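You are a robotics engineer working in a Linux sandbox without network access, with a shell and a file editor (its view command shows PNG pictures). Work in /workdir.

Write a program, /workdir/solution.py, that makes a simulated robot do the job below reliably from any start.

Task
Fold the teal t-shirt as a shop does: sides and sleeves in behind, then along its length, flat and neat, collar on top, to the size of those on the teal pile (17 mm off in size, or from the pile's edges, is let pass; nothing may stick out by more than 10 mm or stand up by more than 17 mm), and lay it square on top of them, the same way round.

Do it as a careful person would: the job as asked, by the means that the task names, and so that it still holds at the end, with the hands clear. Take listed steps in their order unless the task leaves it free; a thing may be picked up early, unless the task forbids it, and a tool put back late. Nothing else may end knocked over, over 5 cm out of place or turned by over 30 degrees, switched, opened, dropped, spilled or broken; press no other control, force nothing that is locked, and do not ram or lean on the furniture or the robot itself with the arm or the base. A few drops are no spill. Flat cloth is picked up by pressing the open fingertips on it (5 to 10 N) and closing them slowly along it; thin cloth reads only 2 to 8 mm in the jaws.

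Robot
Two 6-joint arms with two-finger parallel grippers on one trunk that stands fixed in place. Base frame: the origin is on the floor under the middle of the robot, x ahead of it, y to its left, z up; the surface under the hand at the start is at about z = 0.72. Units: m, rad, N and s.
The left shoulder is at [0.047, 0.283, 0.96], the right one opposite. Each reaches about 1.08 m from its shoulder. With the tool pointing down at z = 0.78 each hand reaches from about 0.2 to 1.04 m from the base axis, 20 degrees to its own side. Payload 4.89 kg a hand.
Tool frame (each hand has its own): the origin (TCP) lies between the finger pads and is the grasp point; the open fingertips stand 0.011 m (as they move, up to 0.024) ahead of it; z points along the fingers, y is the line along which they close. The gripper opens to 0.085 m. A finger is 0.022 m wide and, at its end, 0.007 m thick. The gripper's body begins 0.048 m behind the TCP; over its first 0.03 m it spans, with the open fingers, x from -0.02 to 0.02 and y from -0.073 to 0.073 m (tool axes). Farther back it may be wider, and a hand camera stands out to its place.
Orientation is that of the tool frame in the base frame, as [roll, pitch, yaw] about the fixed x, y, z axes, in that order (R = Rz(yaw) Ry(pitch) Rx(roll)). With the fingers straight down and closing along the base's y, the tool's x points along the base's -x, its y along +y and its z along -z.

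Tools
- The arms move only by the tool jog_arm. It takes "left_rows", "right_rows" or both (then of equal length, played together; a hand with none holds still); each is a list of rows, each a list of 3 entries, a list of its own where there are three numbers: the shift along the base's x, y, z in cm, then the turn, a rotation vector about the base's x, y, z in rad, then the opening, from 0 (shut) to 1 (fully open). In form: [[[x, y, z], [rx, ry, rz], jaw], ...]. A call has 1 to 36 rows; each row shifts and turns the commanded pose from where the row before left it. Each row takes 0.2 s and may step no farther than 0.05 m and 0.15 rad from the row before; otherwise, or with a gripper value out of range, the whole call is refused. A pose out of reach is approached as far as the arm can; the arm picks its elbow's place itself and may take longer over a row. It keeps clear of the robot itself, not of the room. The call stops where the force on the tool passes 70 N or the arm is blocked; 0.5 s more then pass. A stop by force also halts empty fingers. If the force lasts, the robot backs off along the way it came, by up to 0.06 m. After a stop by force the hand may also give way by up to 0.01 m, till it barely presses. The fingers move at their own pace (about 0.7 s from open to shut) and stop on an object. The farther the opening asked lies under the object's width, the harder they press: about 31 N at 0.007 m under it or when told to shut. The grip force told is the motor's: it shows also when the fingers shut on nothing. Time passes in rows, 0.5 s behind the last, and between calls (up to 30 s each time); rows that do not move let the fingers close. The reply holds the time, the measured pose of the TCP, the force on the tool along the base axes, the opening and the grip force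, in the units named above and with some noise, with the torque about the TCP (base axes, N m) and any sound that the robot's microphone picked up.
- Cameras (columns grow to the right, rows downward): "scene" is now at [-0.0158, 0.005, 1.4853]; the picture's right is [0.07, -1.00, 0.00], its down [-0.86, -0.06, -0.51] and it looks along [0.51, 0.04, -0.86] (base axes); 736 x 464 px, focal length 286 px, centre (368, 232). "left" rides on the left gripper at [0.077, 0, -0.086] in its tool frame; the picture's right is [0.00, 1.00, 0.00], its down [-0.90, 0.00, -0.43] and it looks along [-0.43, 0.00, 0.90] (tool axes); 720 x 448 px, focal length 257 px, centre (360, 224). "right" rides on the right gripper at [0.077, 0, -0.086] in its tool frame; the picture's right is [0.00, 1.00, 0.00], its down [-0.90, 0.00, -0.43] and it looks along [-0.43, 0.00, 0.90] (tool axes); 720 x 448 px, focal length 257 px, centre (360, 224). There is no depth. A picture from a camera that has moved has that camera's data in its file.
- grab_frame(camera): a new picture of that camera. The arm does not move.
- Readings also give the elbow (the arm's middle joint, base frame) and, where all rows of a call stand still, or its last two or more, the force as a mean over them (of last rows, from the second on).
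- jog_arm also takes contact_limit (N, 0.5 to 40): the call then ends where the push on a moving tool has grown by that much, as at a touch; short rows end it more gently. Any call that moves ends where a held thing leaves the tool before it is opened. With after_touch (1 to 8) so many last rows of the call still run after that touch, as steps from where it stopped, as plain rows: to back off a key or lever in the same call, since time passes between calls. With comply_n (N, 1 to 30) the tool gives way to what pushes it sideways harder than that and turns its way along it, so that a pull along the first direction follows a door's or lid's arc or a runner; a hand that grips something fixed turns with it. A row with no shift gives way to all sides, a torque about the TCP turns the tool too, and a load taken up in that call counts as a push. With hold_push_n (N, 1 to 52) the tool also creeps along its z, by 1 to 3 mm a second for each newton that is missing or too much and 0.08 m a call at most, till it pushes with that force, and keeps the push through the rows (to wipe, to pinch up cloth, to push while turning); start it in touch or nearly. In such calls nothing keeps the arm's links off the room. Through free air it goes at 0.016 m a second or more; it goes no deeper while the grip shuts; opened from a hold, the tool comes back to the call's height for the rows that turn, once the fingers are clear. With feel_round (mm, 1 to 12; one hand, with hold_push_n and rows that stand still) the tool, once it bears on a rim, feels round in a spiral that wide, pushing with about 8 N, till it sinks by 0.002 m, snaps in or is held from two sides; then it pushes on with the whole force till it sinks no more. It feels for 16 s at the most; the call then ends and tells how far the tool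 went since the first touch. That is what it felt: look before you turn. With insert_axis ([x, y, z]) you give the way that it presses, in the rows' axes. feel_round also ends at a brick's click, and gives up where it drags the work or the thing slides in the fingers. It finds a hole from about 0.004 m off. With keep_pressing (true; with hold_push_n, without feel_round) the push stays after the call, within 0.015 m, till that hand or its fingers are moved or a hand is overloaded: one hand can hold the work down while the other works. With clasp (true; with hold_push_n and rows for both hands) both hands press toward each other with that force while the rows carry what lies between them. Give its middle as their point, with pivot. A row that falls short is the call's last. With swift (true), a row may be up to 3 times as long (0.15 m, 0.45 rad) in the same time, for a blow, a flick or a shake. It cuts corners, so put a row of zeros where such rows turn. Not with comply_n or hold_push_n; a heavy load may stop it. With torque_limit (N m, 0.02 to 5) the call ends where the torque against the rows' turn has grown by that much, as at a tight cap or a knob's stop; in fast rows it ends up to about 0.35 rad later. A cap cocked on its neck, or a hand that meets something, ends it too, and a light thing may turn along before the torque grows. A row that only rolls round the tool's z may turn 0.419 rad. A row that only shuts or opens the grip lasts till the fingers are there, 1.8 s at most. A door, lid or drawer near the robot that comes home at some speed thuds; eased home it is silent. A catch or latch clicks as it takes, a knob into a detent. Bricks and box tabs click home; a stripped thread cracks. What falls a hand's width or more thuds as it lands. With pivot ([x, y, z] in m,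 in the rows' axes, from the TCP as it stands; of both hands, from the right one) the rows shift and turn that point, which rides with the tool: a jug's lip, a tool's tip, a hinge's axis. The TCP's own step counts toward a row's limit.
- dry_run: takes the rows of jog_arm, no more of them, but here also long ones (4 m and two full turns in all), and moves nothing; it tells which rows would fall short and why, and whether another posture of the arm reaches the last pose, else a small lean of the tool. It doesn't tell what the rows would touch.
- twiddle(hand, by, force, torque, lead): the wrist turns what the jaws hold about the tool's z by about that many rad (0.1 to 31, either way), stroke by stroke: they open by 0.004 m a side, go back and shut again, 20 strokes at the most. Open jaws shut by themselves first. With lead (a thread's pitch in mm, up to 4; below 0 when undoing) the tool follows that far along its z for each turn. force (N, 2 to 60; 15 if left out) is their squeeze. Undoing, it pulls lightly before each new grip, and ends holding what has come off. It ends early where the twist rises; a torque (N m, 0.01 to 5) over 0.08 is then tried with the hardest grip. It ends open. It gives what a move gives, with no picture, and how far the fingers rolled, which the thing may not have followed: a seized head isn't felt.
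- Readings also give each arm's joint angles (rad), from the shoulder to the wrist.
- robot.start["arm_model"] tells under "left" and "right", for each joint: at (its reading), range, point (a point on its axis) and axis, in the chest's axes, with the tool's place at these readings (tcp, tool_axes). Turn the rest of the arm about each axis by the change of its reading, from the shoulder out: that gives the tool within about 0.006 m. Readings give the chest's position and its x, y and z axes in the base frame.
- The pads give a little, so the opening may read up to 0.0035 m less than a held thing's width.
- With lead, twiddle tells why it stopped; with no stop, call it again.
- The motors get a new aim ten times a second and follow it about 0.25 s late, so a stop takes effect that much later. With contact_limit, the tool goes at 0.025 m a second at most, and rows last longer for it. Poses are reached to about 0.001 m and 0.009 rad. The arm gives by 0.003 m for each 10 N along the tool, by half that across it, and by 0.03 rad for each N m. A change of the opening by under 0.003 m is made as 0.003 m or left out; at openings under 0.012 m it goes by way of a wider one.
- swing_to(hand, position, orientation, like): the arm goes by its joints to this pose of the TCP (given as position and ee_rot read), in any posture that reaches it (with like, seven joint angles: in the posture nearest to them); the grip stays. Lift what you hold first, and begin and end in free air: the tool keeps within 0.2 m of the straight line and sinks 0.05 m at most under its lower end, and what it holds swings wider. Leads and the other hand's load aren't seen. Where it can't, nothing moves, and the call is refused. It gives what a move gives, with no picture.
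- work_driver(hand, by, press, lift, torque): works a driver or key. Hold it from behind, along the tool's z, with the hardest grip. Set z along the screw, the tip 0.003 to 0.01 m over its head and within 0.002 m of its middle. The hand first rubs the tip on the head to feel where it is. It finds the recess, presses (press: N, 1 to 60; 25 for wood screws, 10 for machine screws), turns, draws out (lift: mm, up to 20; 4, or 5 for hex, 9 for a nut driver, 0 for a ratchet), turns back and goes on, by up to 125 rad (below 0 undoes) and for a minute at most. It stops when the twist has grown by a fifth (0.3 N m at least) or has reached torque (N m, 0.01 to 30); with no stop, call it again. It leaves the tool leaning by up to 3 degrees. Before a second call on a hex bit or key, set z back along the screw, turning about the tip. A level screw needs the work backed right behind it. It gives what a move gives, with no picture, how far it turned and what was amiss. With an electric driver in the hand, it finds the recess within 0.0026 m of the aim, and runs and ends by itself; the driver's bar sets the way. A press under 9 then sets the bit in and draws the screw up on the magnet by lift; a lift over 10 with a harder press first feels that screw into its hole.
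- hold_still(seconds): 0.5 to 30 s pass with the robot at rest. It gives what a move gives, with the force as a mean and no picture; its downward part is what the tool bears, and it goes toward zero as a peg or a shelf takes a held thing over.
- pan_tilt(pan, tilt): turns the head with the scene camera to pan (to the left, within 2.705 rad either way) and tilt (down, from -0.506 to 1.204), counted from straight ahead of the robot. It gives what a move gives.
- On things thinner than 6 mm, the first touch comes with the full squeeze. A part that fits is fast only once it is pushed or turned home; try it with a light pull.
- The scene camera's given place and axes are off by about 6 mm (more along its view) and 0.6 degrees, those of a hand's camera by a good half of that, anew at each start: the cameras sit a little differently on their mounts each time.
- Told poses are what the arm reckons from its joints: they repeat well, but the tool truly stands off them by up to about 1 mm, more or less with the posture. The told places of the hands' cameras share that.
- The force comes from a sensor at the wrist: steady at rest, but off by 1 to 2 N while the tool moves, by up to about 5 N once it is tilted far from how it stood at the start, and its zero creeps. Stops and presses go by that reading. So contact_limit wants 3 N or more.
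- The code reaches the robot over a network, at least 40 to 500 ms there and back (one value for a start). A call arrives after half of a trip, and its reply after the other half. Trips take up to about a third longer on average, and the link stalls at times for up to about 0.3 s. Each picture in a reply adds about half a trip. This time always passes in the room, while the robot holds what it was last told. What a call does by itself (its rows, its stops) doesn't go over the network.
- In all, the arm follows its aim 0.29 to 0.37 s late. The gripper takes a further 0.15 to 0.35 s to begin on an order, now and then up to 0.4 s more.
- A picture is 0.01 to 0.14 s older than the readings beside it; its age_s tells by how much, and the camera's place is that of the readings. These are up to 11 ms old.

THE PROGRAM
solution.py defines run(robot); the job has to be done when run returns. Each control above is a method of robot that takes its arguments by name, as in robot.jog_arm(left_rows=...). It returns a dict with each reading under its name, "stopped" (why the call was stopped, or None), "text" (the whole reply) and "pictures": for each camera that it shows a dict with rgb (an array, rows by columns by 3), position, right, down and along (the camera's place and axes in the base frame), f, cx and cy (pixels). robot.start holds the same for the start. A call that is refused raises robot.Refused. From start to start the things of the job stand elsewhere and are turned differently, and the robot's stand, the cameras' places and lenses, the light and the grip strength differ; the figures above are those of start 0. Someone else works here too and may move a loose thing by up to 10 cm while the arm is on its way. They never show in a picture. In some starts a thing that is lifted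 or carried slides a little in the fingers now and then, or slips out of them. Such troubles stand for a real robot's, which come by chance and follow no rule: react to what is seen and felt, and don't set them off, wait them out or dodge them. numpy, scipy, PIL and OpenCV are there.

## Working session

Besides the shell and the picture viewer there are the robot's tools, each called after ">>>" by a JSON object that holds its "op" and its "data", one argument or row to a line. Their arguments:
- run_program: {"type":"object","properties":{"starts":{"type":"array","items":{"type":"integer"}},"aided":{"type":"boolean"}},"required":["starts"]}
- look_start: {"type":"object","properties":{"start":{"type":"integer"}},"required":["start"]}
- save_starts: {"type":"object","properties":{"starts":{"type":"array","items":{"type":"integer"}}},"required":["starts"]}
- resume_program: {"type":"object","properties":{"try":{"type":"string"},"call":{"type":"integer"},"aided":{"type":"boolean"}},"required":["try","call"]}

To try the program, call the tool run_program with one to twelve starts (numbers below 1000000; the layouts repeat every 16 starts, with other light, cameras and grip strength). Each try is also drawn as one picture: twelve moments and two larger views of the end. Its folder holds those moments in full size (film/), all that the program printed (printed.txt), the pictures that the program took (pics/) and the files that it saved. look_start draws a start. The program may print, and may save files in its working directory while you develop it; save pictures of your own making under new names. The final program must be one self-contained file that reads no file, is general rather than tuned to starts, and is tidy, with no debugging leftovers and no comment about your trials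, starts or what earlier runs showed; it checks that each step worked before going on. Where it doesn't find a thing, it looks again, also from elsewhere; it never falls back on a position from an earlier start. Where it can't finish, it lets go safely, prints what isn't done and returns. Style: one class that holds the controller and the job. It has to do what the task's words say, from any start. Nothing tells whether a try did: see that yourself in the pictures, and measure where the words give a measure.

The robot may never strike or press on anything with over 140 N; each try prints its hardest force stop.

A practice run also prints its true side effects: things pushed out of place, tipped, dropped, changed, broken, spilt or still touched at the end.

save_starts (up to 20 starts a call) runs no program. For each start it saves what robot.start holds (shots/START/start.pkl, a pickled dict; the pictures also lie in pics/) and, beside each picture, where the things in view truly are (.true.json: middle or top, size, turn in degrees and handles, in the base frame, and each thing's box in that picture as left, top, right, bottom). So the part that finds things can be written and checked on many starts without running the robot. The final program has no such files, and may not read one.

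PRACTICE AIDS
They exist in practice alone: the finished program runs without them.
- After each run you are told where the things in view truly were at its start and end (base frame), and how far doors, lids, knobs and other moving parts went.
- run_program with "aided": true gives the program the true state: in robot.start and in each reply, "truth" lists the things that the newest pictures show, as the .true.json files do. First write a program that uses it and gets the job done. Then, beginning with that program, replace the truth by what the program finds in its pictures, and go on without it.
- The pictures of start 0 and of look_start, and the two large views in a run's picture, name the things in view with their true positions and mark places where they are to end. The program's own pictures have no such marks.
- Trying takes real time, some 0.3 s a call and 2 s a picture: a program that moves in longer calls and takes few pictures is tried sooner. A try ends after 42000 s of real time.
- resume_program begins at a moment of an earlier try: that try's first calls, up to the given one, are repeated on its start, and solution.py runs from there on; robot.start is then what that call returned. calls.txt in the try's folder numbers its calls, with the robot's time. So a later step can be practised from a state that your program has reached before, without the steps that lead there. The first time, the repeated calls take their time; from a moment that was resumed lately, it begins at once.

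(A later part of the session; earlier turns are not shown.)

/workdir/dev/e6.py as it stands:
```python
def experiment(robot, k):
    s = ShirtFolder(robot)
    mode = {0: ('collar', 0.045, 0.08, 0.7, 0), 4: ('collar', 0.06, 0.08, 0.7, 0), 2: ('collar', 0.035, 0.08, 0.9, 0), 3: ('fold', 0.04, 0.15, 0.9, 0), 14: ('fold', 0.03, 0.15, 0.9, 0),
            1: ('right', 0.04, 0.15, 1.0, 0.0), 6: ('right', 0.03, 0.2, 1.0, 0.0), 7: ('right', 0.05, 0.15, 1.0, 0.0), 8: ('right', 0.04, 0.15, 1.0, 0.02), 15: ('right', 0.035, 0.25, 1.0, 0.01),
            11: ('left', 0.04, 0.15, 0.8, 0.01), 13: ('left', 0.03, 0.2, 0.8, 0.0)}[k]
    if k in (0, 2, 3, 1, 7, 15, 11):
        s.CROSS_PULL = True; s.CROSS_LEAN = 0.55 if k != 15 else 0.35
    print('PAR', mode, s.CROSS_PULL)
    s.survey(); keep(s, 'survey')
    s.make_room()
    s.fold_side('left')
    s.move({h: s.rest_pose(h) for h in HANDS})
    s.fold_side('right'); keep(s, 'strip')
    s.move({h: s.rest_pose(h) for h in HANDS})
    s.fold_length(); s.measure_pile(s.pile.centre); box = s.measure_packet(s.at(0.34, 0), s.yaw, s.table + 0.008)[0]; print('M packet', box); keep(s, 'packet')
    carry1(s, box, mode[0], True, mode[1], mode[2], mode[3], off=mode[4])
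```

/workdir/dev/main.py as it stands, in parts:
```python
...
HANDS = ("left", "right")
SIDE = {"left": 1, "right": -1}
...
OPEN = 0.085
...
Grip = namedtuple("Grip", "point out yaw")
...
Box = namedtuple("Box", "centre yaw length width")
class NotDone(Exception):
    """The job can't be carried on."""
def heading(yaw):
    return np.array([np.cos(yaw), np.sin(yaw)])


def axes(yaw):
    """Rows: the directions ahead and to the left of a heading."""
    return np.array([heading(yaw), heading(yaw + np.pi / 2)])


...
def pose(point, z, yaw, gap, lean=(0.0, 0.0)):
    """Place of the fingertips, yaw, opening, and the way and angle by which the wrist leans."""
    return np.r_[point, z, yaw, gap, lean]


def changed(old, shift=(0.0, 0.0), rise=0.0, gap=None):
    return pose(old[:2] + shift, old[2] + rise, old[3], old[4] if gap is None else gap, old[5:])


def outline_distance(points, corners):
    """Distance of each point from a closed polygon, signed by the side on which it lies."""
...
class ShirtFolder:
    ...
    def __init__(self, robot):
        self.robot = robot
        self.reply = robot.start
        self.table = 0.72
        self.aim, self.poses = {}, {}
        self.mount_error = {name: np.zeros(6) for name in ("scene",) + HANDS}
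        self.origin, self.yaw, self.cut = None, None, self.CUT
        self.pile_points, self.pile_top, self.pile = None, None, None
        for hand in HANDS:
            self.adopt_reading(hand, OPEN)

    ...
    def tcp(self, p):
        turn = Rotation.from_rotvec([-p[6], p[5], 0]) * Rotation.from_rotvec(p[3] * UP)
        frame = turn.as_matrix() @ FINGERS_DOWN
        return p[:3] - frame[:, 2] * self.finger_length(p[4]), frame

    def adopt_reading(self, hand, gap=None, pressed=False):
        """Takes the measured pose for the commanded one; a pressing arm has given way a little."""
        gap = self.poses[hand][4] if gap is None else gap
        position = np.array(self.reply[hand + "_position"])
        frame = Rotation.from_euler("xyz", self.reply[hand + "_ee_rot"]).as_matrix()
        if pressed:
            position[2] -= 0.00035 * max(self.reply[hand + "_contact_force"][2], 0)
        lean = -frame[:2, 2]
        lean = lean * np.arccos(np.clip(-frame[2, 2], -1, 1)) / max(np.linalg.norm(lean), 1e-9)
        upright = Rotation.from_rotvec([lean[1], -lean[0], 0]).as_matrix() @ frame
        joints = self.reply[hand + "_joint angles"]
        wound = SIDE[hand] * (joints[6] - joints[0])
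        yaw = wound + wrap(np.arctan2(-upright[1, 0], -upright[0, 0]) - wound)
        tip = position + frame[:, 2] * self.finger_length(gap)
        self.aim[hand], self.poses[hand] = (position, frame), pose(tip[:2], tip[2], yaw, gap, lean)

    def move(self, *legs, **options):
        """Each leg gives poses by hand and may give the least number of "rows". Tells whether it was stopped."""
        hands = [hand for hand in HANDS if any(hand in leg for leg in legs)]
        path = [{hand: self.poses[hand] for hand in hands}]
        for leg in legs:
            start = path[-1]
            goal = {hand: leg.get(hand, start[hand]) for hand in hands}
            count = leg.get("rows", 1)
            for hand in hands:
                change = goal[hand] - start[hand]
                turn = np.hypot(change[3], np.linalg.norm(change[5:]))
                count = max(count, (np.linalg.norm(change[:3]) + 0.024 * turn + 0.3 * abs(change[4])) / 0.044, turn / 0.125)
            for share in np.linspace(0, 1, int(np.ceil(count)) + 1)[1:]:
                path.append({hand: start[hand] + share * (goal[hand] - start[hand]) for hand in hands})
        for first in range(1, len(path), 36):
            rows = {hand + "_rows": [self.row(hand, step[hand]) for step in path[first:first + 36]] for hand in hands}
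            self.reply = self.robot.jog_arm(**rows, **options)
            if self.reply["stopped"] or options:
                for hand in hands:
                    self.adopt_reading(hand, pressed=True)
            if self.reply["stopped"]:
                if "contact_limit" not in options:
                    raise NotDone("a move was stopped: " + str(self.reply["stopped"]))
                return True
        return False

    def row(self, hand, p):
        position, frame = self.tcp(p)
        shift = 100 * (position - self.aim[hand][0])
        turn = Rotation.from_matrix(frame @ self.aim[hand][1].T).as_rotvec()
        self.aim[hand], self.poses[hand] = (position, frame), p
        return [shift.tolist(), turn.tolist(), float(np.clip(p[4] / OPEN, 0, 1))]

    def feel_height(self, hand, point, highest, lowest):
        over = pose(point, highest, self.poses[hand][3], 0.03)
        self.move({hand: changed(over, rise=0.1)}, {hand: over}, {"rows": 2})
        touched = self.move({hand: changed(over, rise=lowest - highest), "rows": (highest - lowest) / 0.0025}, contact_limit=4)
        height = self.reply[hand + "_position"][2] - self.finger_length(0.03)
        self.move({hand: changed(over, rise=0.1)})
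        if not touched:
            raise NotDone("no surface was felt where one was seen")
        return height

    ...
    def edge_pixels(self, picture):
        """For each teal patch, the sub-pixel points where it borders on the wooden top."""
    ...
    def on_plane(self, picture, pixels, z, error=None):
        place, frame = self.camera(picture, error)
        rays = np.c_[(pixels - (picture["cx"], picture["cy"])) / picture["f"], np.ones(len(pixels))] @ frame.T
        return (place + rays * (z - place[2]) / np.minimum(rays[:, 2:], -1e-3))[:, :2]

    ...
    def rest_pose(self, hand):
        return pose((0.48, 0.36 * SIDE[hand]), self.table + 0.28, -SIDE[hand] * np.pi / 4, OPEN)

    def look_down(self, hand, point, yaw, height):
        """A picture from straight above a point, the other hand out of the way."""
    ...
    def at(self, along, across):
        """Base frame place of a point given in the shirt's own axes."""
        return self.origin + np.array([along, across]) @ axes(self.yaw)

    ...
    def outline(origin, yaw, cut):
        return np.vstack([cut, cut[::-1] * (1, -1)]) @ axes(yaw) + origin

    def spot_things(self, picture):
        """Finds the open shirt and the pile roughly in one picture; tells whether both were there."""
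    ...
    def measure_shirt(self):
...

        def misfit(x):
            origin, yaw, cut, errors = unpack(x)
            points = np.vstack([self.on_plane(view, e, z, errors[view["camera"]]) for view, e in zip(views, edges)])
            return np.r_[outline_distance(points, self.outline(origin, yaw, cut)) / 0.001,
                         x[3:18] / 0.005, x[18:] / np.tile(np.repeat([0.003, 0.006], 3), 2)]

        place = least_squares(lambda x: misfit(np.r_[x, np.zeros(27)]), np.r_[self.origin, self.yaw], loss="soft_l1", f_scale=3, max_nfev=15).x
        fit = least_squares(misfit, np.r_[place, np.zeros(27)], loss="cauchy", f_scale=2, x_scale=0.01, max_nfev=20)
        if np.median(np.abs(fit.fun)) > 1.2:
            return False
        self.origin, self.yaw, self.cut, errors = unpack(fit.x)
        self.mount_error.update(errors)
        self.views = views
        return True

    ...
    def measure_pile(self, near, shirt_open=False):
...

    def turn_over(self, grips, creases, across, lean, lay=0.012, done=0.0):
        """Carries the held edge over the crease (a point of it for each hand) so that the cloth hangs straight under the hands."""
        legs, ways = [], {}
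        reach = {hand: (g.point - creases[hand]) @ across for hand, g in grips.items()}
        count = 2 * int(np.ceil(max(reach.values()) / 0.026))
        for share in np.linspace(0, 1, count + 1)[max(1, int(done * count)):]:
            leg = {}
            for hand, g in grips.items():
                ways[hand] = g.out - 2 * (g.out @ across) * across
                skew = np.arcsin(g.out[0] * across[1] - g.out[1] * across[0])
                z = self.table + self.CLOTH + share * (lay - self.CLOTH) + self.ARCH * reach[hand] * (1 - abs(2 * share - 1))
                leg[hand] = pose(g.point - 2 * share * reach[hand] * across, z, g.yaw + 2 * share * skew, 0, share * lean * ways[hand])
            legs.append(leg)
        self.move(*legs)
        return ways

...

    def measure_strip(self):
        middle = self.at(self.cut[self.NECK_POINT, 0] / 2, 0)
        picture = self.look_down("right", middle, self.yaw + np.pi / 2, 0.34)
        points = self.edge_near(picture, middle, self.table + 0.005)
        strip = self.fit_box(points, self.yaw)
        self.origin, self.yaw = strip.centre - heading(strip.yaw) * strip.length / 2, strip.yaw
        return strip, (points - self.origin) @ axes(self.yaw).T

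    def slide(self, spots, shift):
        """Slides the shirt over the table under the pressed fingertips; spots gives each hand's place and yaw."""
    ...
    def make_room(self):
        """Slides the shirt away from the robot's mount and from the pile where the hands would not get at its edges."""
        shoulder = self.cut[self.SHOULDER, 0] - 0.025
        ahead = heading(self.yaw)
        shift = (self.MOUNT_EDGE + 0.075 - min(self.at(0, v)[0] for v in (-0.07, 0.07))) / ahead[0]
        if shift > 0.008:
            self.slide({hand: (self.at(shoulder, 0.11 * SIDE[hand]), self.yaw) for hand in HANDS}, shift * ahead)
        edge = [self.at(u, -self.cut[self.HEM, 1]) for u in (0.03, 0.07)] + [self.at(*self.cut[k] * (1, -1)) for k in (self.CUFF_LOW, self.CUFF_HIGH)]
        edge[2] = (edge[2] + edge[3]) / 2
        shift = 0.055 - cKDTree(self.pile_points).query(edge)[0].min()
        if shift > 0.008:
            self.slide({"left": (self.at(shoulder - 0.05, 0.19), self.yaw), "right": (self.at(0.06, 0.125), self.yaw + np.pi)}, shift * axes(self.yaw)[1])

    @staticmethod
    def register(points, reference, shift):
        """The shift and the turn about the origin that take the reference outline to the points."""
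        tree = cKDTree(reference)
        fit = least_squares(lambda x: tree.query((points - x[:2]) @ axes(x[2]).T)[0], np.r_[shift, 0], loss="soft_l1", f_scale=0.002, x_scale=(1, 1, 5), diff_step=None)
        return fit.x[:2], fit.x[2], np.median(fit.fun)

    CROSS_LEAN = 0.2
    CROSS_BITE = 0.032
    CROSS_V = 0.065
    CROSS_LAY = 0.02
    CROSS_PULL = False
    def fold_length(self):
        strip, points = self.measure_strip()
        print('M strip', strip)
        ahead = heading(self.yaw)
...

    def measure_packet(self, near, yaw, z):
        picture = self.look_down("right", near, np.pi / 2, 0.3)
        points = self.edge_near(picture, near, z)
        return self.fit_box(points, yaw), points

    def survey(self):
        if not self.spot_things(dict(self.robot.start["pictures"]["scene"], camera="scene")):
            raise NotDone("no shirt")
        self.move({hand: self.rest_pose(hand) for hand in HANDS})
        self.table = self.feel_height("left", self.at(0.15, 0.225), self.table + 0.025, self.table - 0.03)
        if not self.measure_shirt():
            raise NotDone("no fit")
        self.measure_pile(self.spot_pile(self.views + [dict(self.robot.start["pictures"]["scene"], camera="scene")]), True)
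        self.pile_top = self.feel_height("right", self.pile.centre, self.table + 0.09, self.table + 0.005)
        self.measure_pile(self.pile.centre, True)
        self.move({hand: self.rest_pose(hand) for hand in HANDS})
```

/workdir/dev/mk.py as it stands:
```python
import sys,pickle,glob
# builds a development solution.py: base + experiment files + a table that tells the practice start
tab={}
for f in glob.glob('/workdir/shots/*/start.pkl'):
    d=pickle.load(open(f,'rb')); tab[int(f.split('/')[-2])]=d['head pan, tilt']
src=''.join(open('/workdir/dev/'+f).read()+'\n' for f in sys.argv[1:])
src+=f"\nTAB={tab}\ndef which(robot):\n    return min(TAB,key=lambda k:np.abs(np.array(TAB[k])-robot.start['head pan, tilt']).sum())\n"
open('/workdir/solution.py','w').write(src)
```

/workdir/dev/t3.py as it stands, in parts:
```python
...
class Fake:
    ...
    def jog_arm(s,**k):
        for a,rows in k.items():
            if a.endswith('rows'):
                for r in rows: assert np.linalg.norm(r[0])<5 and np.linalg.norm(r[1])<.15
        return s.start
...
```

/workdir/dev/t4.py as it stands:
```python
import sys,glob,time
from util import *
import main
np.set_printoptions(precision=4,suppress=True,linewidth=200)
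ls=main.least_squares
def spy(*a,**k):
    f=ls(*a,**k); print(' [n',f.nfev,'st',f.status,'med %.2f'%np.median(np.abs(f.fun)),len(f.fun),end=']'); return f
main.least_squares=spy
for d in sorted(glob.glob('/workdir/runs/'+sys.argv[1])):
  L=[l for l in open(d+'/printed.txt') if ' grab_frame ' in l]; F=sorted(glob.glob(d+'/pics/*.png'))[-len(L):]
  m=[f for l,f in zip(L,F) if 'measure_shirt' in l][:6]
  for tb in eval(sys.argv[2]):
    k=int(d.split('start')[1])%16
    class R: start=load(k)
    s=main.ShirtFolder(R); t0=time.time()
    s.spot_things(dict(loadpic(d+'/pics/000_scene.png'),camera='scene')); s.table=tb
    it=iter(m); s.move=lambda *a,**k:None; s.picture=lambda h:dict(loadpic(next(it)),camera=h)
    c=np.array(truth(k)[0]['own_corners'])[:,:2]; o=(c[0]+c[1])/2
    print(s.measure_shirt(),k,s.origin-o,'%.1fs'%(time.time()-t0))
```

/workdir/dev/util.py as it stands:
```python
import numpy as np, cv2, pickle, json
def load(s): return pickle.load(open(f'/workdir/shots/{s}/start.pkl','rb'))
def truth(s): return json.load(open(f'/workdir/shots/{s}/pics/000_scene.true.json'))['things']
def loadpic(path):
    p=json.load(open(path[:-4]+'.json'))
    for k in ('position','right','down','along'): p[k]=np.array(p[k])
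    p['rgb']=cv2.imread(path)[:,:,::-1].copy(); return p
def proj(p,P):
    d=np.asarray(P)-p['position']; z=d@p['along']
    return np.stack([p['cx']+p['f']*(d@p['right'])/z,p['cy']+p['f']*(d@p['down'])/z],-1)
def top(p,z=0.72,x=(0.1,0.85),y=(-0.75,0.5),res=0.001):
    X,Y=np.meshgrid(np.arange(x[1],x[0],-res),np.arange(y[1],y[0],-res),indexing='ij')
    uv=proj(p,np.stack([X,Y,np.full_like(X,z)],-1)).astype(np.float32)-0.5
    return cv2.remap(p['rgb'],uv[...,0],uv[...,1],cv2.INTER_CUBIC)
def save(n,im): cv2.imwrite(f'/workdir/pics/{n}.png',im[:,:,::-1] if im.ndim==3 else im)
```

View /workdir/pics/t.png

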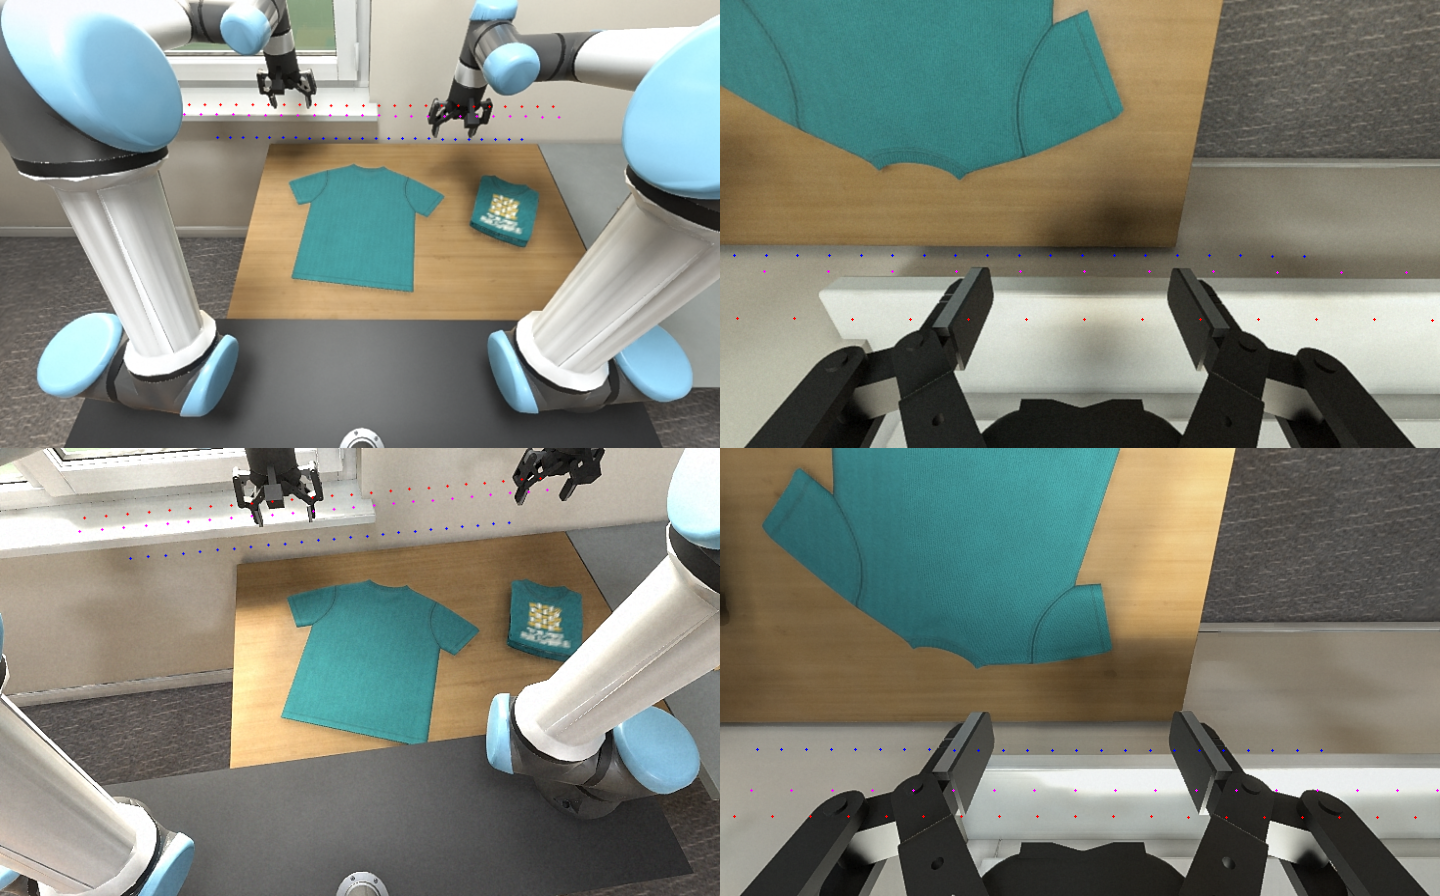

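```bash
cd /workdir; cat > dev/e7.py <<'E'
def dry(s, legs):
    aim, poses = dict(s.aim), dict(s.poses)
    rows = {h + '_rows': [s.row(h, l[h]) for l in legs] for h in legs[0]}
    s.aim, s.poses = aim, poses
    return s.robot.r.dry_run(**rows)
def experiment(robot, k):
    s = ShirtFolder(robot)
    s.move({h: s.rest_pose(h) for h in HANDS})
    shown = set()
    for yaw in (1.57, -1.57):
        s.move({'right': pose((0.5, -0.42), 0.9, yaw, 0.03)})
        for y in (-0.27, -0.42, -0.55):
            for x in (0.2, 0.23, 0.26, 0.3, 0.35, 0.4, 0.45):
                line = ''
                for lean in (-0.4, -0.2, 0, 0.2, 0.4, 0.6, 0.8):
                    r = dry(s, [{'right': pose((0.5, y), 0.78, yaw, 0.03, (-lean, 0))}, {'right': pose((x, y), 0.77, yaw, 0.03, (-lean, 0))}])
                    bad = 'short' in r['text']
                    if bad not in shown: shown.add(bad); print({k: v for k, v in r.items()})
                    line += ' X' if bad else ' .'
                print('M', yaw, y, '%.2f' % x, line)
E
python3 dev/mk.py main.py trace.py e7.py; cd dev; python3 - <<'E'
from util import *
for k in range(16):
    d=load(k); p=d['pictures']['scene']; t=truth(k)[0]
    import main
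    class R: start=d
    s=main.ShirtFolder(R); s.spot_things(dict(p,camera='scene')); far=s.outline(s.origin,s.yaw,s.cut)[:,0].max()
    im=top(p,0.72,(0.6,1.0),(-0.4,0.2),0.002).astype(float); c=(im[...,0]-im[...,2])/(im[...,0]+im[...,2]+1)
    prof=np.percentile(c,70,axis=1); w=prof[int((1-far-0.03)/0.002)]
    e=1-0.002*np.argmax(prof>0.7*w); print(k,'%.3f %.3f %.3f'%(far,e,e-far),end=' | ')
E
```

```text
0 0.711 0.824 0.113 | 1 0.668 0.834 0.166 | 2 0.696 0.816 0.120 | 3 0.716 0.820 0.104 | 4 0.684 0.840 0.156 | 5 0.644 0.838 0.194 | 6 0.706 0.846 0.140 | 7 0.715 0.852 0.137 | 8 0.706 0.834 0.128 | 9 0.666 0.788 0.122 | 10 0.742 0.854 0.112 | 11 0.724 0.820 0.096 | 12 0.718 0.842 0.124 | 13 0.671 0.840 0.169 | 14 0.742 0.844 0.102 | 15 0.673 0.784 0.111 | 
```

>>> {"op": "run_program", "data": {
  "starts": [3],
  "aided": true
}}

```text
start 3: the program ran to its end; ended at 32 s after 297 calls; force stops 0; side effects: none; picture: runs/011_start3/film.png
truly, at the start (base frame, m): teal t-shirt middle [0.504, 0.003, 0.722], its own corners (two of the hem, then the upper outer ends) [[0.255, -0.136, 0.722], [0.293, 0.195, 0.722], [0.647, 0.241, 0.723], [0.589, -0.261, 0.723]], the middle of its top edge [0.706, -0.02, 0.722], 100% lying open; folded teal t-shirt middle [0.527, -0.438, 0.751], turned -114.0 degrees; folded teal t-shirt middle [0.521, -0.44, 0.73], turned -117.0 degrees
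truly, at the end (base frame, m): teal t-shirt middle [0.504, 0.003, 0.722], its own corners (two of the hem, then the upper outer ends) [[0.255, -0.136, 0.722], [0.293, 0.195, 0.722], [0.647, 0.241, 0.723], [0.589, -0.261, 0.723]], the middle of its top edge [0.706, -0.02, 0.722], 100% lying open; folded teal t-shirt middle [0.527, -0.438, 0.751], turned -114.0 degrees; folded teal t-shirt middle [0.521, -0.44, 0.73], turned -117.0 degrees
```

```bash
cd /workdir; cut -c1-900 runs/011_start3/printed.txt | head -48
```

```text
#1 jog_arm run/experiment t=2.1 real=1  | l [0.48, 0.3603, 1.0103] F[1.3, -1.1, 0.1] g0.0851 0.0 | r [0.4797, -0.3603, 1.0107] F[-0.3, 0.0, 0.1] g0.0851 0.0
#2 jog_arm run/experiment t=4.2 real=3  | r [0.4997, -0.4201, 0.9239] F[0.0, 0.0, 0.0] g0.0301 0.0
{'stopped': None, 'text': 'every row is in reach', 'every row is in reach': '', 'truth': [{'name': 'teal t-shirt', 'centre': [0.504, 0.003, 0.722], 'corners': [[0.647, 0.241, 0.723], [0.293, 0.195, 0.722], [0.255, -0.136, 0.722], [0.589, -0.261, 0.723]], 'top_z': 0.728, 'own_corners': [[0.255, -0.136, 0.722], [0.293, 0.195, 0.722], [0.647, 0.241, 0.723], [0.589, -0.261, 0.723]], 'lies_open': 1.0, 'neck': [0.706, -0.02, 0.722]}, {'name': 'folded teal t-shirt', 'centre': [0.527, -0.438, 0.751], 'size': [0.189, 0.229, 0.021], 'yaw': -114.0, 'tilt': 0, 'foot_top_z': [0.741, 0.762]}, {'name': 'folded teal t-shirt', 'centre': [0.521, -0.44, 0.73], 'size': [0.189, 0.229, 0.021], 'yaw': -117.0, 'tilt': 0, 'foot_top_z': [0.718, 0.742]}], 'pictures': {}}
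{'stopped': None, 'text': "right hand would fall short: row 2 (row 2: the arm would meet the robot's body; short by 0.019 m and 0.0 rad; no clear posture reaches the last pose from here; it does with the tool turned by [0.0, -0.262, 0.0] rad about the base axes)", 'right hand would fall short': "row 2 (row 2: the arm would meet the robot's body; short by 0.019 m and 0.0 rad; no clear posture reaches the last pose from here; it does with the tool turned by [0.0, -0.262, 0.0] rad about the base axes)", 'truth': [{'name': 'teal t-shirt', 'centre': [0.504, 0.003, 0.722], 'corners': [[0.647, 0.241, 0.723], [0.293, 0.195, 0.722], [0.255, -0.136, 0.722], [0.589, -0.261, 0.723]], 'top_z': 0.728, 'own_corners': [[0.255, -0.136, 0.722], [0.293, 0.195, 0.722], [0.647, 0.241, 0.723], [0.589, -0.261, 0.723]], 'lies_open': 1.0, 'neck': [0.706, -0.02, 0.722]}, {'name': 'folded teal t-shirt', 'centre': 
M 1.57 -0.27 0.20  . X X X X X X
M 1.57 -0.27 0.23  . . X X X X X
M 1.57 -0.27 0.26  . . X X X X X
M 1.57 -0.27 0.30  . . . X X X X
M 1.57 -0.27 0.35  . . . . X X X
M 1.57 -0.27 0.40  . . . . . X X
M 1.57 -0.27 0.45  . . . . . . X
M 1.57 -0.42 0.20  X X X X X X X
M 1.57 -0.42 0.23  . X X X X X X
M 1.57 -0.42 0.26  . X X X X X X
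M 1.57 -0.42 0.30  . . X X X X X
M 1.57 -0.42 0.35  . . . X X X X
M 1.57 -0.42 0.40  . . . . X X X
M 1.57 -0.42 0.45  . . . . . X X
M 1.57 -0.55 0.20  . X X X X X X
M 1.57 -0.55 0.23  . X X X X X X
M 1.57 -0.55 0.26  . . X X X X X
M 1.57 -0.55 0.30  . . . X X X X
M 1.57 -0.55 0.35  . . . . X X X
M 1.57 -0.55 0.40  . . . . X X X
M 1.57 -0.55 0.45  . . . . . X X
#3 jog_arm run/experiment t=21.2 real=25  | r [0.5002, -0.4201, 0.9238] F[-0.4, 0.0, 0.1] g0.0301 0.1
M -1.57 -0.27 0.20  . X X X X X X
M -1.57 -0.27 0.23  . . X X X X X
M -1.57 -0.27 0.26  . . X X X X X
M -1.57 -0.27 0.30  . . . X X X X
M -1.57 -0.27 0.35  . . . . X X X
M -1.57 -0.27 0.40  . . . . . X X
M -1.57 -0.27 0.45  . . . . . . X
M -1.57 -0.42 0.20  X X X X X X X
M -1.57 -0.42 0.23  . X X X X X X
M -1.57 -0.42 0.26  . X X X X X X
M -1.57 -0.42 0.30  . . X X X X X
M -1.57 -0.42 0.35  . . . X X X X
M -1.57 -0.42 0.40  . . . . X X X
M -1.57 -0.42 0.45  . . . . . X X
M -1.57 -0.55 0.20  . X X X X X X
M -1.57 -0.55 0.23  . X X X X X X
M -1.57 -0.55 0.26  . . X X X X X
M -1.57 -0.55 0.30  . . . X X X X
M -1.57 -0.55 0.35  . . . . X X X
M -1.57 -0.55 0.40  . . . . X X X
M -1.57 -0.55 0.45  . . . . . X X
                                                                                                                                                                                                                                                                                                                                                                                                                                                                                                                                                                                                                                                                                                                                                                                                                                                                                                                                    
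```

```bash
cd /workdir; cp dev/main.py dev/main_v1.py; python3 - <<'E'
s=open('dev/main.py').read()
a=s.index("    def move(self, *legs, **options):"); b=s.index("    def feel_height")
s=s[:a]+'''    def path(self, legs):
        """Cuts legs into steps of one row each. A leg gives poses by hand and may give its least number of "rows"."""
        hands = [hand for hand in HANDS if any(hand in leg for leg in legs)]
        steps = [{hand: self.poses[hand] for hand in hands}]
        for leg in legs:
            start = steps[-1]
            change = {hand: leg.get(hand, start[hand]) - start[hand] for hand in hands}
            count = leg.get("rows", 1)
            for c in change.values():
                turn = np.hypot(c[3], np.linalg.norm(c[5:]))
                count = max(count, (np.linalg.norm(c[:3]) + 0.024 * turn + 0.3 * abs(c[4])) / 0.044, turn / 0.125)
            for share in np.linspace(0, 1, int(np.ceil(count)) + 1)[1:]:
                steps.append({hand: start[hand] + share * change[hand] for hand in hands})
        return steps

    def rows(self, steps):
        rows = {}
        for hand in steps[0]:
            places = [self.tcp(step[hand]) for step in steps]
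            rows[hand + "_rows"] = [
                [(100 * (new[0] - old[0])).tolist(), Rotation.from_matrix(new[1] @ old[1].T).as_rotvec().tolist(),
                 float(np.clip(step[hand][4] / OPEN, 0, 1))] for old, new, step in zip(places, places[1:], steps[1:])]
        return rows

    def in_reach(self, legs):
        steps = self.path(legs)
        picked = [steps[k] for k in np.unique(np.linspace(0, len(steps) - 1, 37).astype(int))]
        return "fall short" not in self.robot.dry_run(**self.rows(picked))["text"]

    def move(self, *legs, **options):
        """Plays the legs; tells whether they ended at a touch that was asked for."""
        steps = self.path(legs)
        for first in range(0, len(steps) - 1, 36):
            part = steps[first:first + 37]
            self.reply = self.robot.jog_arm(**self.rows(part), **options)
            self.poses.update(part[-1])
            short = "out of reach" in self.reply["text"]
            if self.reply["stopped"] or short or options:
                for hand in part[-1]:
                    self.adopt_reading(hand, pressed=bool(options))
            if self.reply["stopped"] and "contact_limit" in options:
                return True
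            if self.reply["stopped"] or short:
                raise NotDone("a move ended early: " + str(self.reply["stopped"] or "out of reach"))
        return False

'''+s[b:]
s=s.replace("self.aim, self.poses = {}, {}","self.poses = {}").replace("self.aim[hand], self.poses[hand] = (position, frame), pose(tip[:2], tip[2], yaw, gap, lean)","self.poses[hand] = pose(tip[:2], tip[2], yaw, gap, lean)")
s=s.replace('''        fit = least_squares(misfit, np.r_[place, np.zeros(27)], loss="cauchy", f_scale=2, x_scale=0.01, max_nfev=20)
''','''        fit = least_squares(misfit, np.r_[place, np.zeros(27)], loss="soft_l1", f_scale=2, x_scale=0.01, max_nfev=12)
        fit = least_squares(misfit, fit.x, loss="cauchy", f_scale=2, x_scale=0.01, max_nfev=30)
''')
a=s.index("    def turn_over("); b=s.index("    def measure_strip")
s=s[:a]+'''    def turn_over(self, grips, creases, across, lays, lean, done=0.0, gap=0.022):
        """Carries the held edge over the crease (a point of it for each hand), the cloth hanging straight under the hands,
        and lets it go. The wrists lean as far as the arms allow, so that the edge comes down flat."""
        reach = {hand: (g.point - creases[hand]) @ across for hand, g in grips.items()}
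        ways = {hand: g.out - 2 * (g.out @ across) * across for hand, g in grips.items()}
        count = 2 * int(np.ceil(max(reach.values()) / 0.026))

        def plan(lean):
            legs = []
            for share in np.linspace(0, 1, count + 1)[max(1, int(done * count)):]:
                legs.append({})
                for hand, g in grips.items():
                    skew = np.arcsin(g.out[0] * across[1] - g.out[1] * across[0])
                    z = self.table + self.CLOTH + share * (lays[hand] - self.CLOTH) + self.ARCH * reach[hand] * (1 - abs(2 * share - 1))
                    legs[-1][hand] = pose(g.point - 2 * share * reach[hand] * across, z, g.yaw + 2 * share * skew, 0, share * lean * ways[hand])
            return legs, self.comb_out(legs[-1], ways, gap=gap)

        while lean > 0 and not self.in_reach(sum(plan(lean + 0.06), [])):
            lean -= 0.12
        print('M lean', lean)
        for legs in plan(lean):
            self.move(*legs)

    ARCH = 0.8
    def comb_out(self, held, ways, slide=0.035, gap=0.022):
        """Legs that open a little and draw the fingers off over the edge, which combs out the pinched pleat."""
        return [{hand: changed(p, rise=0.006, gap=gap) for hand, p in held.items()},
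                dict({hand: changed(p, rise=0.007, gap=gap) for hand, p in held.items()}, rows=2),
                dict({hand: changed(p, slide * ways[hand], self.COMB_RISE, gap) for hand, p in held.items()}, rows=3),
                {hand: changed(p, slide * ways[hand], 0.1, gap) for hand, p in held.items()}]
    COMB_RISE = 0.012

    # ---- the job ----

    SIDE_LEAN = 0.7
    SIDE_LAY = 0.010
    SLEEVE_LAY = 0.018
    def fold_side(self, far, shifts=(0, 0)):
        side = SIDE[far]
        near = HANDS[side > 0]
        ahead, across = axes(self.yaw) * [[1], [side]]
        low, high = self.cut[self.CUFF_LOW], self.cut[self.CUFF_HIGH]
        slant = np.arctan2(*(high - low)[::-1])
        out = across * np.cos(slant) - ahead * np.sin(slant)
        cuff = self.at(*(low + 0.7 * (high - low)) * (1, side))
        hem = self.at(0.045, side * self.cut[self.HEM, 1])
        hem = hem + ahead * max(self.MOUNT_EDGE + 0.058 - hem[0], 0) / ahead[0]
        grips = {near: Grip(hem - (self.BITE - 0.001) * across, across, self.yaw + side * np.pi),
                 far: Grip(cuff - self.BITE * out, out, self.yaw + side * slant)}
        if not self.pinch(grips, 0.043, self.CLOTH):
            raise NotDone("the side was not caught")
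        self.origin = self.origin + 0.005 * across
        grips = {hand: g._replace(point=g.point + 0.005 * across) for hand, g in grips.items()}
        half = self.pile.width / 2
        creases = {near: self.at(0, side * (half - 0.003) + shifts[0]), far: self.at(0, side * (half + 0.005) + shifts[1])}
        self.turn_over(grips, creases, across, {near: self.SIDE_LAY, far: self.SIDE_LAY if side > 0 else self.SLEEVE_LAY}, self.SIDE_LEAN)
        self.rest()

    def rest(self):
        self.move({hand: self.rest_pose(hand) for hand in HANDS})

    def measure_first_fold(self):
        """Finds the shirt again by its open side; gives how far the folded edge is off, at the hem and at the sleeve."""
        middle = self.at(self.cut[self.NECK_POINT, 0] / 2, -0.03)
        picture = self.look_down("right", middle, self.yaw + np.pi / 2, 0.36)
        points = np.vstack([self.on_plane(picture, pixels, self.table + self.CLOTH) for pixels in self.edge_pixels(picture)])
        u, v = axes(self.yaw) @ (points - self.origin).T
        known = points[(v < 0.05) & (np.abs(outline_distance(points, self.outline(self.origin, self.yaw, self.cut))) < 0.025)]
        fit = least_squares(lambda x: outline_distance(known, self.outline(x[:2], x[2], self.cut)), np.r_[self.origin, self.yaw], loss="soft_l1", f_scale=0.001)
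        print('M half', axes(self.yaw) @ (fit.x[:2] - self.origin), fit.x[2] - self.yaw, np.median(np.abs(fit.fun)), end=' ')
        self.origin, self.yaw = fit.x[:2], fit.x[2]
        u, v = axes(self.yaw) @ (points - self.origin).T
        edge = (v > 0.04) & (u > 0.03) & (u < self.cut[self.SHOULDER, 0] - 0.01)
        line = np.polyfit(u[edge], v[edge], 1)
        off = np.polyval(line, [0.045, 0.33]) - self.pile.width / 2 - 0.003
        print(off, np.abs(np.polyval(line, u[edge]) - v[edge]).max())
        self.rest()
        return off

'''+s[b:]
s=s.replace("shoulder = self.cut[self.SHOULDER, 0] - 0.025","shoulder = self.cut[self.SHOULDER, 0] - 0.04").replace("self.at(shoulder - 0.05, 0.19)","self.at(shoulder - 0.035, 0.19)").replace("self.MOUNT_EDGE + 0.075","self.MOUNT_EDGE + 0.072").replace("        if shift > 0.008:\n            self.slide({hand:","        if shift > 0.005:\n            self.slide({hand:")
a=s.index("    CROSS_LEAN = 0.2"); b=s.index("    def measure_packet")
s=s[:a]+'''    CROSS_LEAN = 0.55
    CROSS_BITE = 0.032
    CROSS_V = 0.065
    CROSS_LAY = 0.02
    def fold_length(self):
        strip, points = self.measure_strip()
        print('M strip', strip)
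        hem = np.median(points[(points[:, 0] < 0.03) & (np.abs(points[:, 1]) < 0.07), 0])

        def grips():
            return {hand: Grip(self.at(hem + self.CROSS_BITE, SIDE[hand] * self.CROSS_V), -heading(self.yaw), self.yaw - SIDE[hand] * np.pi / 2) for hand in HANDS}

        if not self.pinch(grips(), self.CROSS_BITE + 0.012, 0.004, tilt=0.06):
            raise NotDone("the hem was not caught")
        held, ahead = dict(self.poses), heading(self.yaw)
        back = min(min(p[0] for p in held.values()) - self.MOUNT_EDGE - 0.035, 0.075)
        self.move(*[dict({hand: changed(p, along * ahead, rise) for hand, p in held.items()}, rows=rows)
                    for along, rise, rows in ((0, 0.06, 3), (-back, 0.15, 5), (0.09 - back, 0.145, 3))])
        views = [self.picture(hand) for hand in HANDS]
        seen = np.vstack([self.on_plane(view, pixels, self.table + 0.004) for view in views for pixels in self.edge_pixels(view)])
        seen = (seen - self.origin) @ axes(self.yaw).T
        seen = seen[(np.abs(seen[:, 1]) < strip.width / 2 + 0.025) & (seen[:, 0] < strip.length + 0.01)]
        end = np.percentile(seen[:, 0], 99.5)
        shift, turn, misfit = self.register(seen[seen[:, 0] > end - 0.17], points, (end - strip.length, 0))
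        print('M pulled', shift, turn, misfit)
        self.origin, self.yaw = self.at(*shift), self.yaw + turn
        room = self.far_limit - 0.04 - max(self.at(strip.length, v)[0] for v in (-self.CROSS_V, self.CROSS_V))
        crease = self.at(strip.length - self.pile.length + 0.001, 0)
        self.turn_over(grips(), dict.fromkeys(HANDS, crease), -heading(self.yaw), dict.fromkeys(HANDS, self.CROSS_LAY),
                       min(np.arctan(room / 0.18), self.CROSS_LEAN), 0.5, 0.026)

    def clear_of_base(self, point):
        """The least lean that keeps the right wrist far enough from its own shoulder."""
        way = point - self.RIGHT_BASE
        distance = np.linalg.norm(way)
        return way / distance * np.arcsin(max(0.278 - distance, 0) / 0.266)
    RIGHT_BASE = np.array([0.06, -0.42])

    def pat(self, spots, yaw, gap, z, force=10):
        """Presses the cloth down at each spot with the fingertips."""
        first = pose(spots[0], z + 0.1, yaw, gap, self.clear_of_base(spots[0]))
        legs = [{"right": first}]
        for spot in spots:
            down = pose(spot, z + 0.009, yaw, gap, self.clear_of_base(spot))
            self.move(*legs, {"right": changed(down, rise=0.04)}, {"right": down, "rows": 2})
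            self.move({"right": down, "rows": 2}, hold_push_n=force)
            legs = [{"right": changed(down, rise=0.04)}, {}]
        self.move({"right": changed(down, rise=0.1)})

    CARRY_BITE, CARRY_TILT, OVER, LAY, RELEASE, COMB, LEAN, STRETCH = 0.04, 0.15, 0.03, 0.014, 0.05, 0.03, 0.0, 0.012
    def lay_on_pile(self, box):
        ahead = heading(box.yaw)
        grip = Grip(box.centre - ahead * (box.length / 2 - self.CARRY_BITE), -ahead, box.yaw - np.pi / 2)
        if not self.pinch({"right": grip}, self.CARRY_BITE + 0.014, 0.004 + 0.02 * self.CARRY_TILT, 8, self.CARRY_TILT):
            raise NotDone("the folded shirt was not caught")
        hang = box.length - self.CARRY_BITE + self.STRETCH
        top = self.pile_top + hang + 0.03
        self.move(*[{"right": pose(grip.point + along * hang * ahead, z, grip.yaw, 0), "rows": rows}
                    for along, z, rows in ((0.33, self.table + 0.56 * hang, 5), (0.75, self.table + 0.94 * hang, 4), (0.75, top, 3))])
        ahead, yaw = heading(self.pile.yaw), self.pile.yaw + np.pi / 2
        end = self.pile.centre + ahead * (box.length / 2 - hang)

        def place(along, rise, gap=0.0, share=1.0):
            point = end + (along - gap / 2) * ahead
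            away = self.clear_of_base(point - 0.266 * np.sin(share * self.LEAN) * ahead)
            lean = np.linalg.norm(away) ** 2 / max(away @ ahead, 1e-9) - share * self.LEAN
            return {"right": pose(point, self.pile_top + rise + gap / 2 * abs(np.sin(lean)), yaw, gap, lean * ahead)}

        self.move(place(hang + self.OVER, hang + 0.03, share=0), {"rows": 2})
        self.picture('scene')
        legs = [dict(place(hang + self.OVER, hang - 0.008, share=0), rows=2)]
        for share in np.linspace(0, 1, 11)[1:]:
            x, z = (np.sin(share * np.pi / 2) + share) / 2, (np.cos(share * np.pi / 2) + 1 - share) / 2
            legs.append(place(self.OVER * 0.7 + (hang + 0.3 * self.OVER) * (1 - x), 0.024 + (hang - 0.032) * z, share=share))
        self.move(*legs, dict(place(0, 0.022), rows=3), place(0, self.LAY))
        self.picture('right')
        self.move(dict(place(0, self.LAY, self.RELEASE), rows=4), {"rows": 2})
        self.picture('right')
        self.move(dict(place(-self.COMB, self.LAY + 0.012, self.RELEASE - self.COMB / 2), rows=3), place(-self.COMB, 0.12, self.RELEASE - self.COMB / 2))

'''+s[b:]
s=s.replace('''        self.measure_pile(self.spot_pile''','''        self.far_limit = self.outline(self.origin, self.yaw, self.cut)[:, 0].max() + 0.025
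        self.measure_pile(self.spot_pile''')
open('dev/main.py','w').write(s)
E
cat > dev/air.py <<'E'
class Air(ShirtFolder):
    def move(self, *legs, **options):
        if getattr(self, 'air', False): options = {}
        try: r = super().move(*legs, **options)
        except NotDone:
            print('M', [l for l in self.reply['text'].split('\n') if 'reach' in l]); raise
        for h in HANDS:
            e = np.linalg.norm(self.tcp(self.poses[h])[0] - self.reply[h + '_position'])
            if e > 0.005 and not options: print('M off', h, e)
        return r
    def pinch(self, *a, **k):
        super().pinch(*a, **k); return True
    def measure_strip(self):
        self.look_down("right", self.at(0.225, 0), self.yaw + np.pi / 2, 0.34)
        return Box(self.at(0.225, 0), self.yaw, 0.45, 0.187), np.array([[0, 0.0], [0, 0.01]])
    def register(self, *a): return (-0.11, 0), 0, 0
    def measure_packet(self, near, yaw, z):
        self.look_down("right", near, np.pi / 2, 0.3)
        return Box(self.at(0.335, 0), self.yaw, 0.225, 0.19), None
def experiment(robot, k):
    s = Air(robot)
    s.survey(); s.air = True; s.table += 0.025; s.pile_top += 0.025
    s.origin = s.origin + heading(s.yaw) * max(0, s.MOUNT_EDGE + 0.072 - min(s.at(0, v)[0] for v in (-0.07, 0.07)))
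    s.fold_side('left'); s.fold_side('right')
    s.fold_length(); box = s.measure_packet(s.at(0.335, 0), s.yaw, s.table + 0.008)[0]
    s.pat([box.centre + np.array([-0.1, v]) @ axes(box.yaw) for v in (-0.045, 0.045)], box.yaw + np.pi, 0.08, s.table)
    s.rest()
    s.lay_on_pile(box); box = s.pile
    s.measure_packet(box.centre, s.yaw, s.table + 0.008)
    s.pat([box.centre + np.array([-0.1, v]) @ axes(box.yaw) for v in (-0.08, 0, 0.08)], box.yaw + np.pi / 2, 0.015, s.pile_top)
    s.pat([box.centre + np.array([-0.1, v]) @ axes(box.yaw) for v in (-0.045, 0.045)], box.yaw, 0.08, s.pile_top)
    s.rest(); print('M all')
E
python3 dev/mk.py main.py trace.py air.py; python3 -m py_compile solution.py; cd dev; python3 t4.py '009*1[345]' "[0.72]"
```

```text
 [n 10 st 2 med 1.81 1415] [n 10 st 2 med 0.50 1415] [n 5 st 2 med 0.48 1415]True 13 [-0.0032  0.0014] 1.7s
 [n 7 st 2 med 3.90 1402] [n 12 st 2 med 0.47 1402] [n 7 st 2 med 0.45 1402]True 14 [-0.0024 -0.0012] 1.8s
 [n 7 st 2 med 2.96 1368] [n 9 st 2 med 0.42 1368] [n 5 st 2 med 0.40 1368]True 15 [-0.0025  0.0018] 1.5s
```

>>> {"op": "run_program", "data": {
  "starts": [2,4,9,13,14,15],
  "aided": true
}}

```text
start 2: the program ran to its end; ended at 175 s after 78 calls; force stops 0; side effects: none; picture: runs/012_start2/film.png
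truly, at the start (base frame, m): teal t-shirt middle [0.482, 0.011, 0.722], its own corners (two of the hem, then the upper outer ends) [[0.275, -0.186, 0.722], [0.23, 0.144, 0.722], [0.562, 0.276, 0.723], [0.63, -0.224, 0.723]], the middle of its top edge [0.683, 0.038, 0.722], 100% lying open; folded teal t-shirt middle [0.337, -0.272, 0.751], turned -88.0 degrees; folded teal t-shirt middle [0.336, -0.28, 0.73], turned -91.0 degrees
truly, at the end (base frame, m): teal t-shirt middle [0.482, 0.011, 0.722], its own corners (two of the hem, then the upper outer ends) [[0.275, -0.186, 0.722], [0.23, 0.144, 0.722], [0.562, 0.276, 0.723], [0.63, -0.224, 0.723]], the middle of its top edge [0.683, 0.038, 0.722], 100% lying open; folded teal t-shirt middle [0.334, -0.253, 0.751], turned -89.0 degrees; folded teal t-shirt middle [0.336, -0.28, 0.73], turned -91.0 degrees

start 4: the program ran to its end; ended at 172 s after 78 calls; force stops 0; side effects: none; picture: runs/012_start4/film.png
truly, at the start (base frame, m): teal t-shirt middle [0.452, 0.02, 0.722], its own corners (two of the hem, then the upper outer ends) [[0.241, -0.173, 0.722], [0.203, 0.158, 0.722], [0.537, 0.284, 0.723], [0.596, -0.218, 0.723]], the middle of its top edge [0.653, 0.043, 0.722], 100% lying open; folded teal t-shirt middle [0.375, -0.397, 0.751], turned -87.0 degrees; folded teal t-shirt middle [0.375, -0.404, 0.73], turned -90.0 degrees
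truly, at the end (base frame, m): teal t-shirt middle [0.452, 0.02, 0.722], its own corners (two of the hem, then the upper outer ends) [[0.241, -0.173, 0.722], [0.203, 0.158, 0.722], [0.537, 0.284, 0.723], [0.596, -0.218, 0.723]], the middle of its top edge [0.653, 0.043, 0.722], 100% lying open; folded teal t-shirt middle [0.375, -0.397, 0.751], turned -87.0 degrees; folded teal t-shirt middle [0.375, -0.404, 0.73], turned -90.0 degrees

start 9: the program ran to its end; ended at 77 s after 42 calls; force stops 0; side effects: none; picture: runs/012_start9/film.png
truly, at the start (base frame, m): teal t-shirt middle [0.434, -0.13, 0.722], its own corners (two of the hem, then the upper outer ends) [[0.24, -0.339, 0.722], [0.174, -0.012, 0.722], [0.497, 0.14, 0.723], [0.596, -0.354, 0.723]], the middle of its top edge [0.633, -0.09, 0.722], 100% lying open; folded teal t-shirt middle [0.36, -0.528, 0.751], turned -62.0 degrees; folded teal t-shirt middle [0.363, -0.539, 0.73], turned -65.0 degrees
truly, at the end (base frame, m): teal t-shirt middle [0.434, -0.13, 0.722], its own corners (two of the hem, then the upper outer ends) [[0.24, -0.339, 0.722], [0.174, -0.012, 0.722], [0.497, 0.14, 0.723], [0.596, -0.354, 0.723]], the middle of its top edge [0.633, -0.09, 0.722], 100% lying open; folded teal t-shirt middle [0.36, -0.528, 0.751], turned -62.0 degrees; folded teal t-shirt middle [0.363, -0.539, 0.73], turned -65.0 degrees

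start 13: the program ran to its end; ended at 172 s after 80 calls; force stops 0; side effects: none; picture: runs/012_start13/film.png
truly, at the start (base frame, m): teal t-shirt middle [0.436, 0.13, 0.722], its own corners (two of the hem, then the upper outer ends) [[0.215, -0.05, 0.722], [0.195, 0.283, 0.722], [0.536, 0.389, 0.723], [0.566, -0.115, 0.723]], the middle of its top edge [0.639, 0.142, 0.722], 100% lying open; folded teal t-shirt middle [0.404, -0.307, 0.751], turned -111.0 degrees; folded teal t-shirt middle [0.399, -0.311, 0.73], turned -114.0 degrees
truly, at the end (base frame, m): teal t-shirt middle [0.436, 0.13, 0.722], its own corners (two of the hem, then the upper outer ends) [[0.215, -0.05, 0.722], [0.195, 0.283, 0.722], [0.536, 0.389, 0.723], [0.566, -0.115, 0.723]], the middle of its top edge [0.639, 0.142, 0.722], 100% lying open; folded teal t-shirt middle [0.404, -0.307, 0.751], turned -111.0 degrees; folded teal t-shirt middle [0.399, -0.311, 0.73], turned -114.0 degrees

start 14: the program ran to its end; ended at 170 s after 76 calls; force stops 0; side effects: none; picture: runs/012_start14/film.png
truly, at the start (base frame, m): teal t-shirt middle [0.506, 0.048, 0.722], its own corners (two of the hem, then the upper outer ends) [[0.321, -0.169, 0.722], [0.241, 0.155, 0.722], [0.557, 0.321, 0.723], [0.678, -0.169, 0.723]], the middle of its top edge [0.703, 0.097, 0.722], 100% lying open; folded teal t-shirt middle [0.502, -0.411, 0.751], turned -86.0 degrees; folded teal t-shirt middle [0.504, -0.417, 0.73], turned -88.0 degrees
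truly, at the end (base frame, m): teal t-shirt middle [0.506, 0.048, 0.722], its own corners (two of the hem, then the upper outer ends) [[0.321, -0.169, 0.722], [0.241, 0.155, 0.722], [0.557, 0.321, 0.723], [0.678, -0.169, 0.723]], the middle of its top edge [0.703, 0.097, 0.722], 100% lying open; folded teal t-shirt middle [0.502, -0.411, 0.751], turned -86.0 degrees; folded teal t-shirt middle [0.504, -0.417, 0.73], turned -88.0 degrees

start 15: the program ran to its end; ended at 68 s after 30 calls; force stops 0; side effects: none; picture: runs/012_start15/film.png
truly, at the start (base frame, m): teal t-shirt middle [0.446, -0.1, 0.722], its own corners (two of the hem, then the upper outer ends) [[0.171, -0.177, 0.722], [0.286, 0.136, 0.722], [0.64, 0.097, 0.723], [0.466, -0.376, 0.723]], the middle of its top edge [0.636, -0.17, 0.722], 100% lying open; folded teal t-shirt middle [0.466, -0.547, 0.751], turned -113.0 degrees; folded teal t-shirt middle [0.46, -0.549, 0.73], turned -116.0 degrees
truly, at the end (base frame, m): teal t-shirt middle [0.446, -0.1, 0.722], its own corners (two of the hem, then the upper outer ends) [[0.171, -0.177, 0.722], [0.286, 0.136, 0.722], [0.64, 0.097, 0.723], [0.466, -0.376, 0.723]], the middle of its top edge [0.636, -0.17, 0.722], 100% lying open; folded teal t-shirt middle [0.466, -0.547, 0.751], turned -113.0 degrees; folded teal t-shirt middle [0.46, -0.549, 0.73], turned -116.0 degrees
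```

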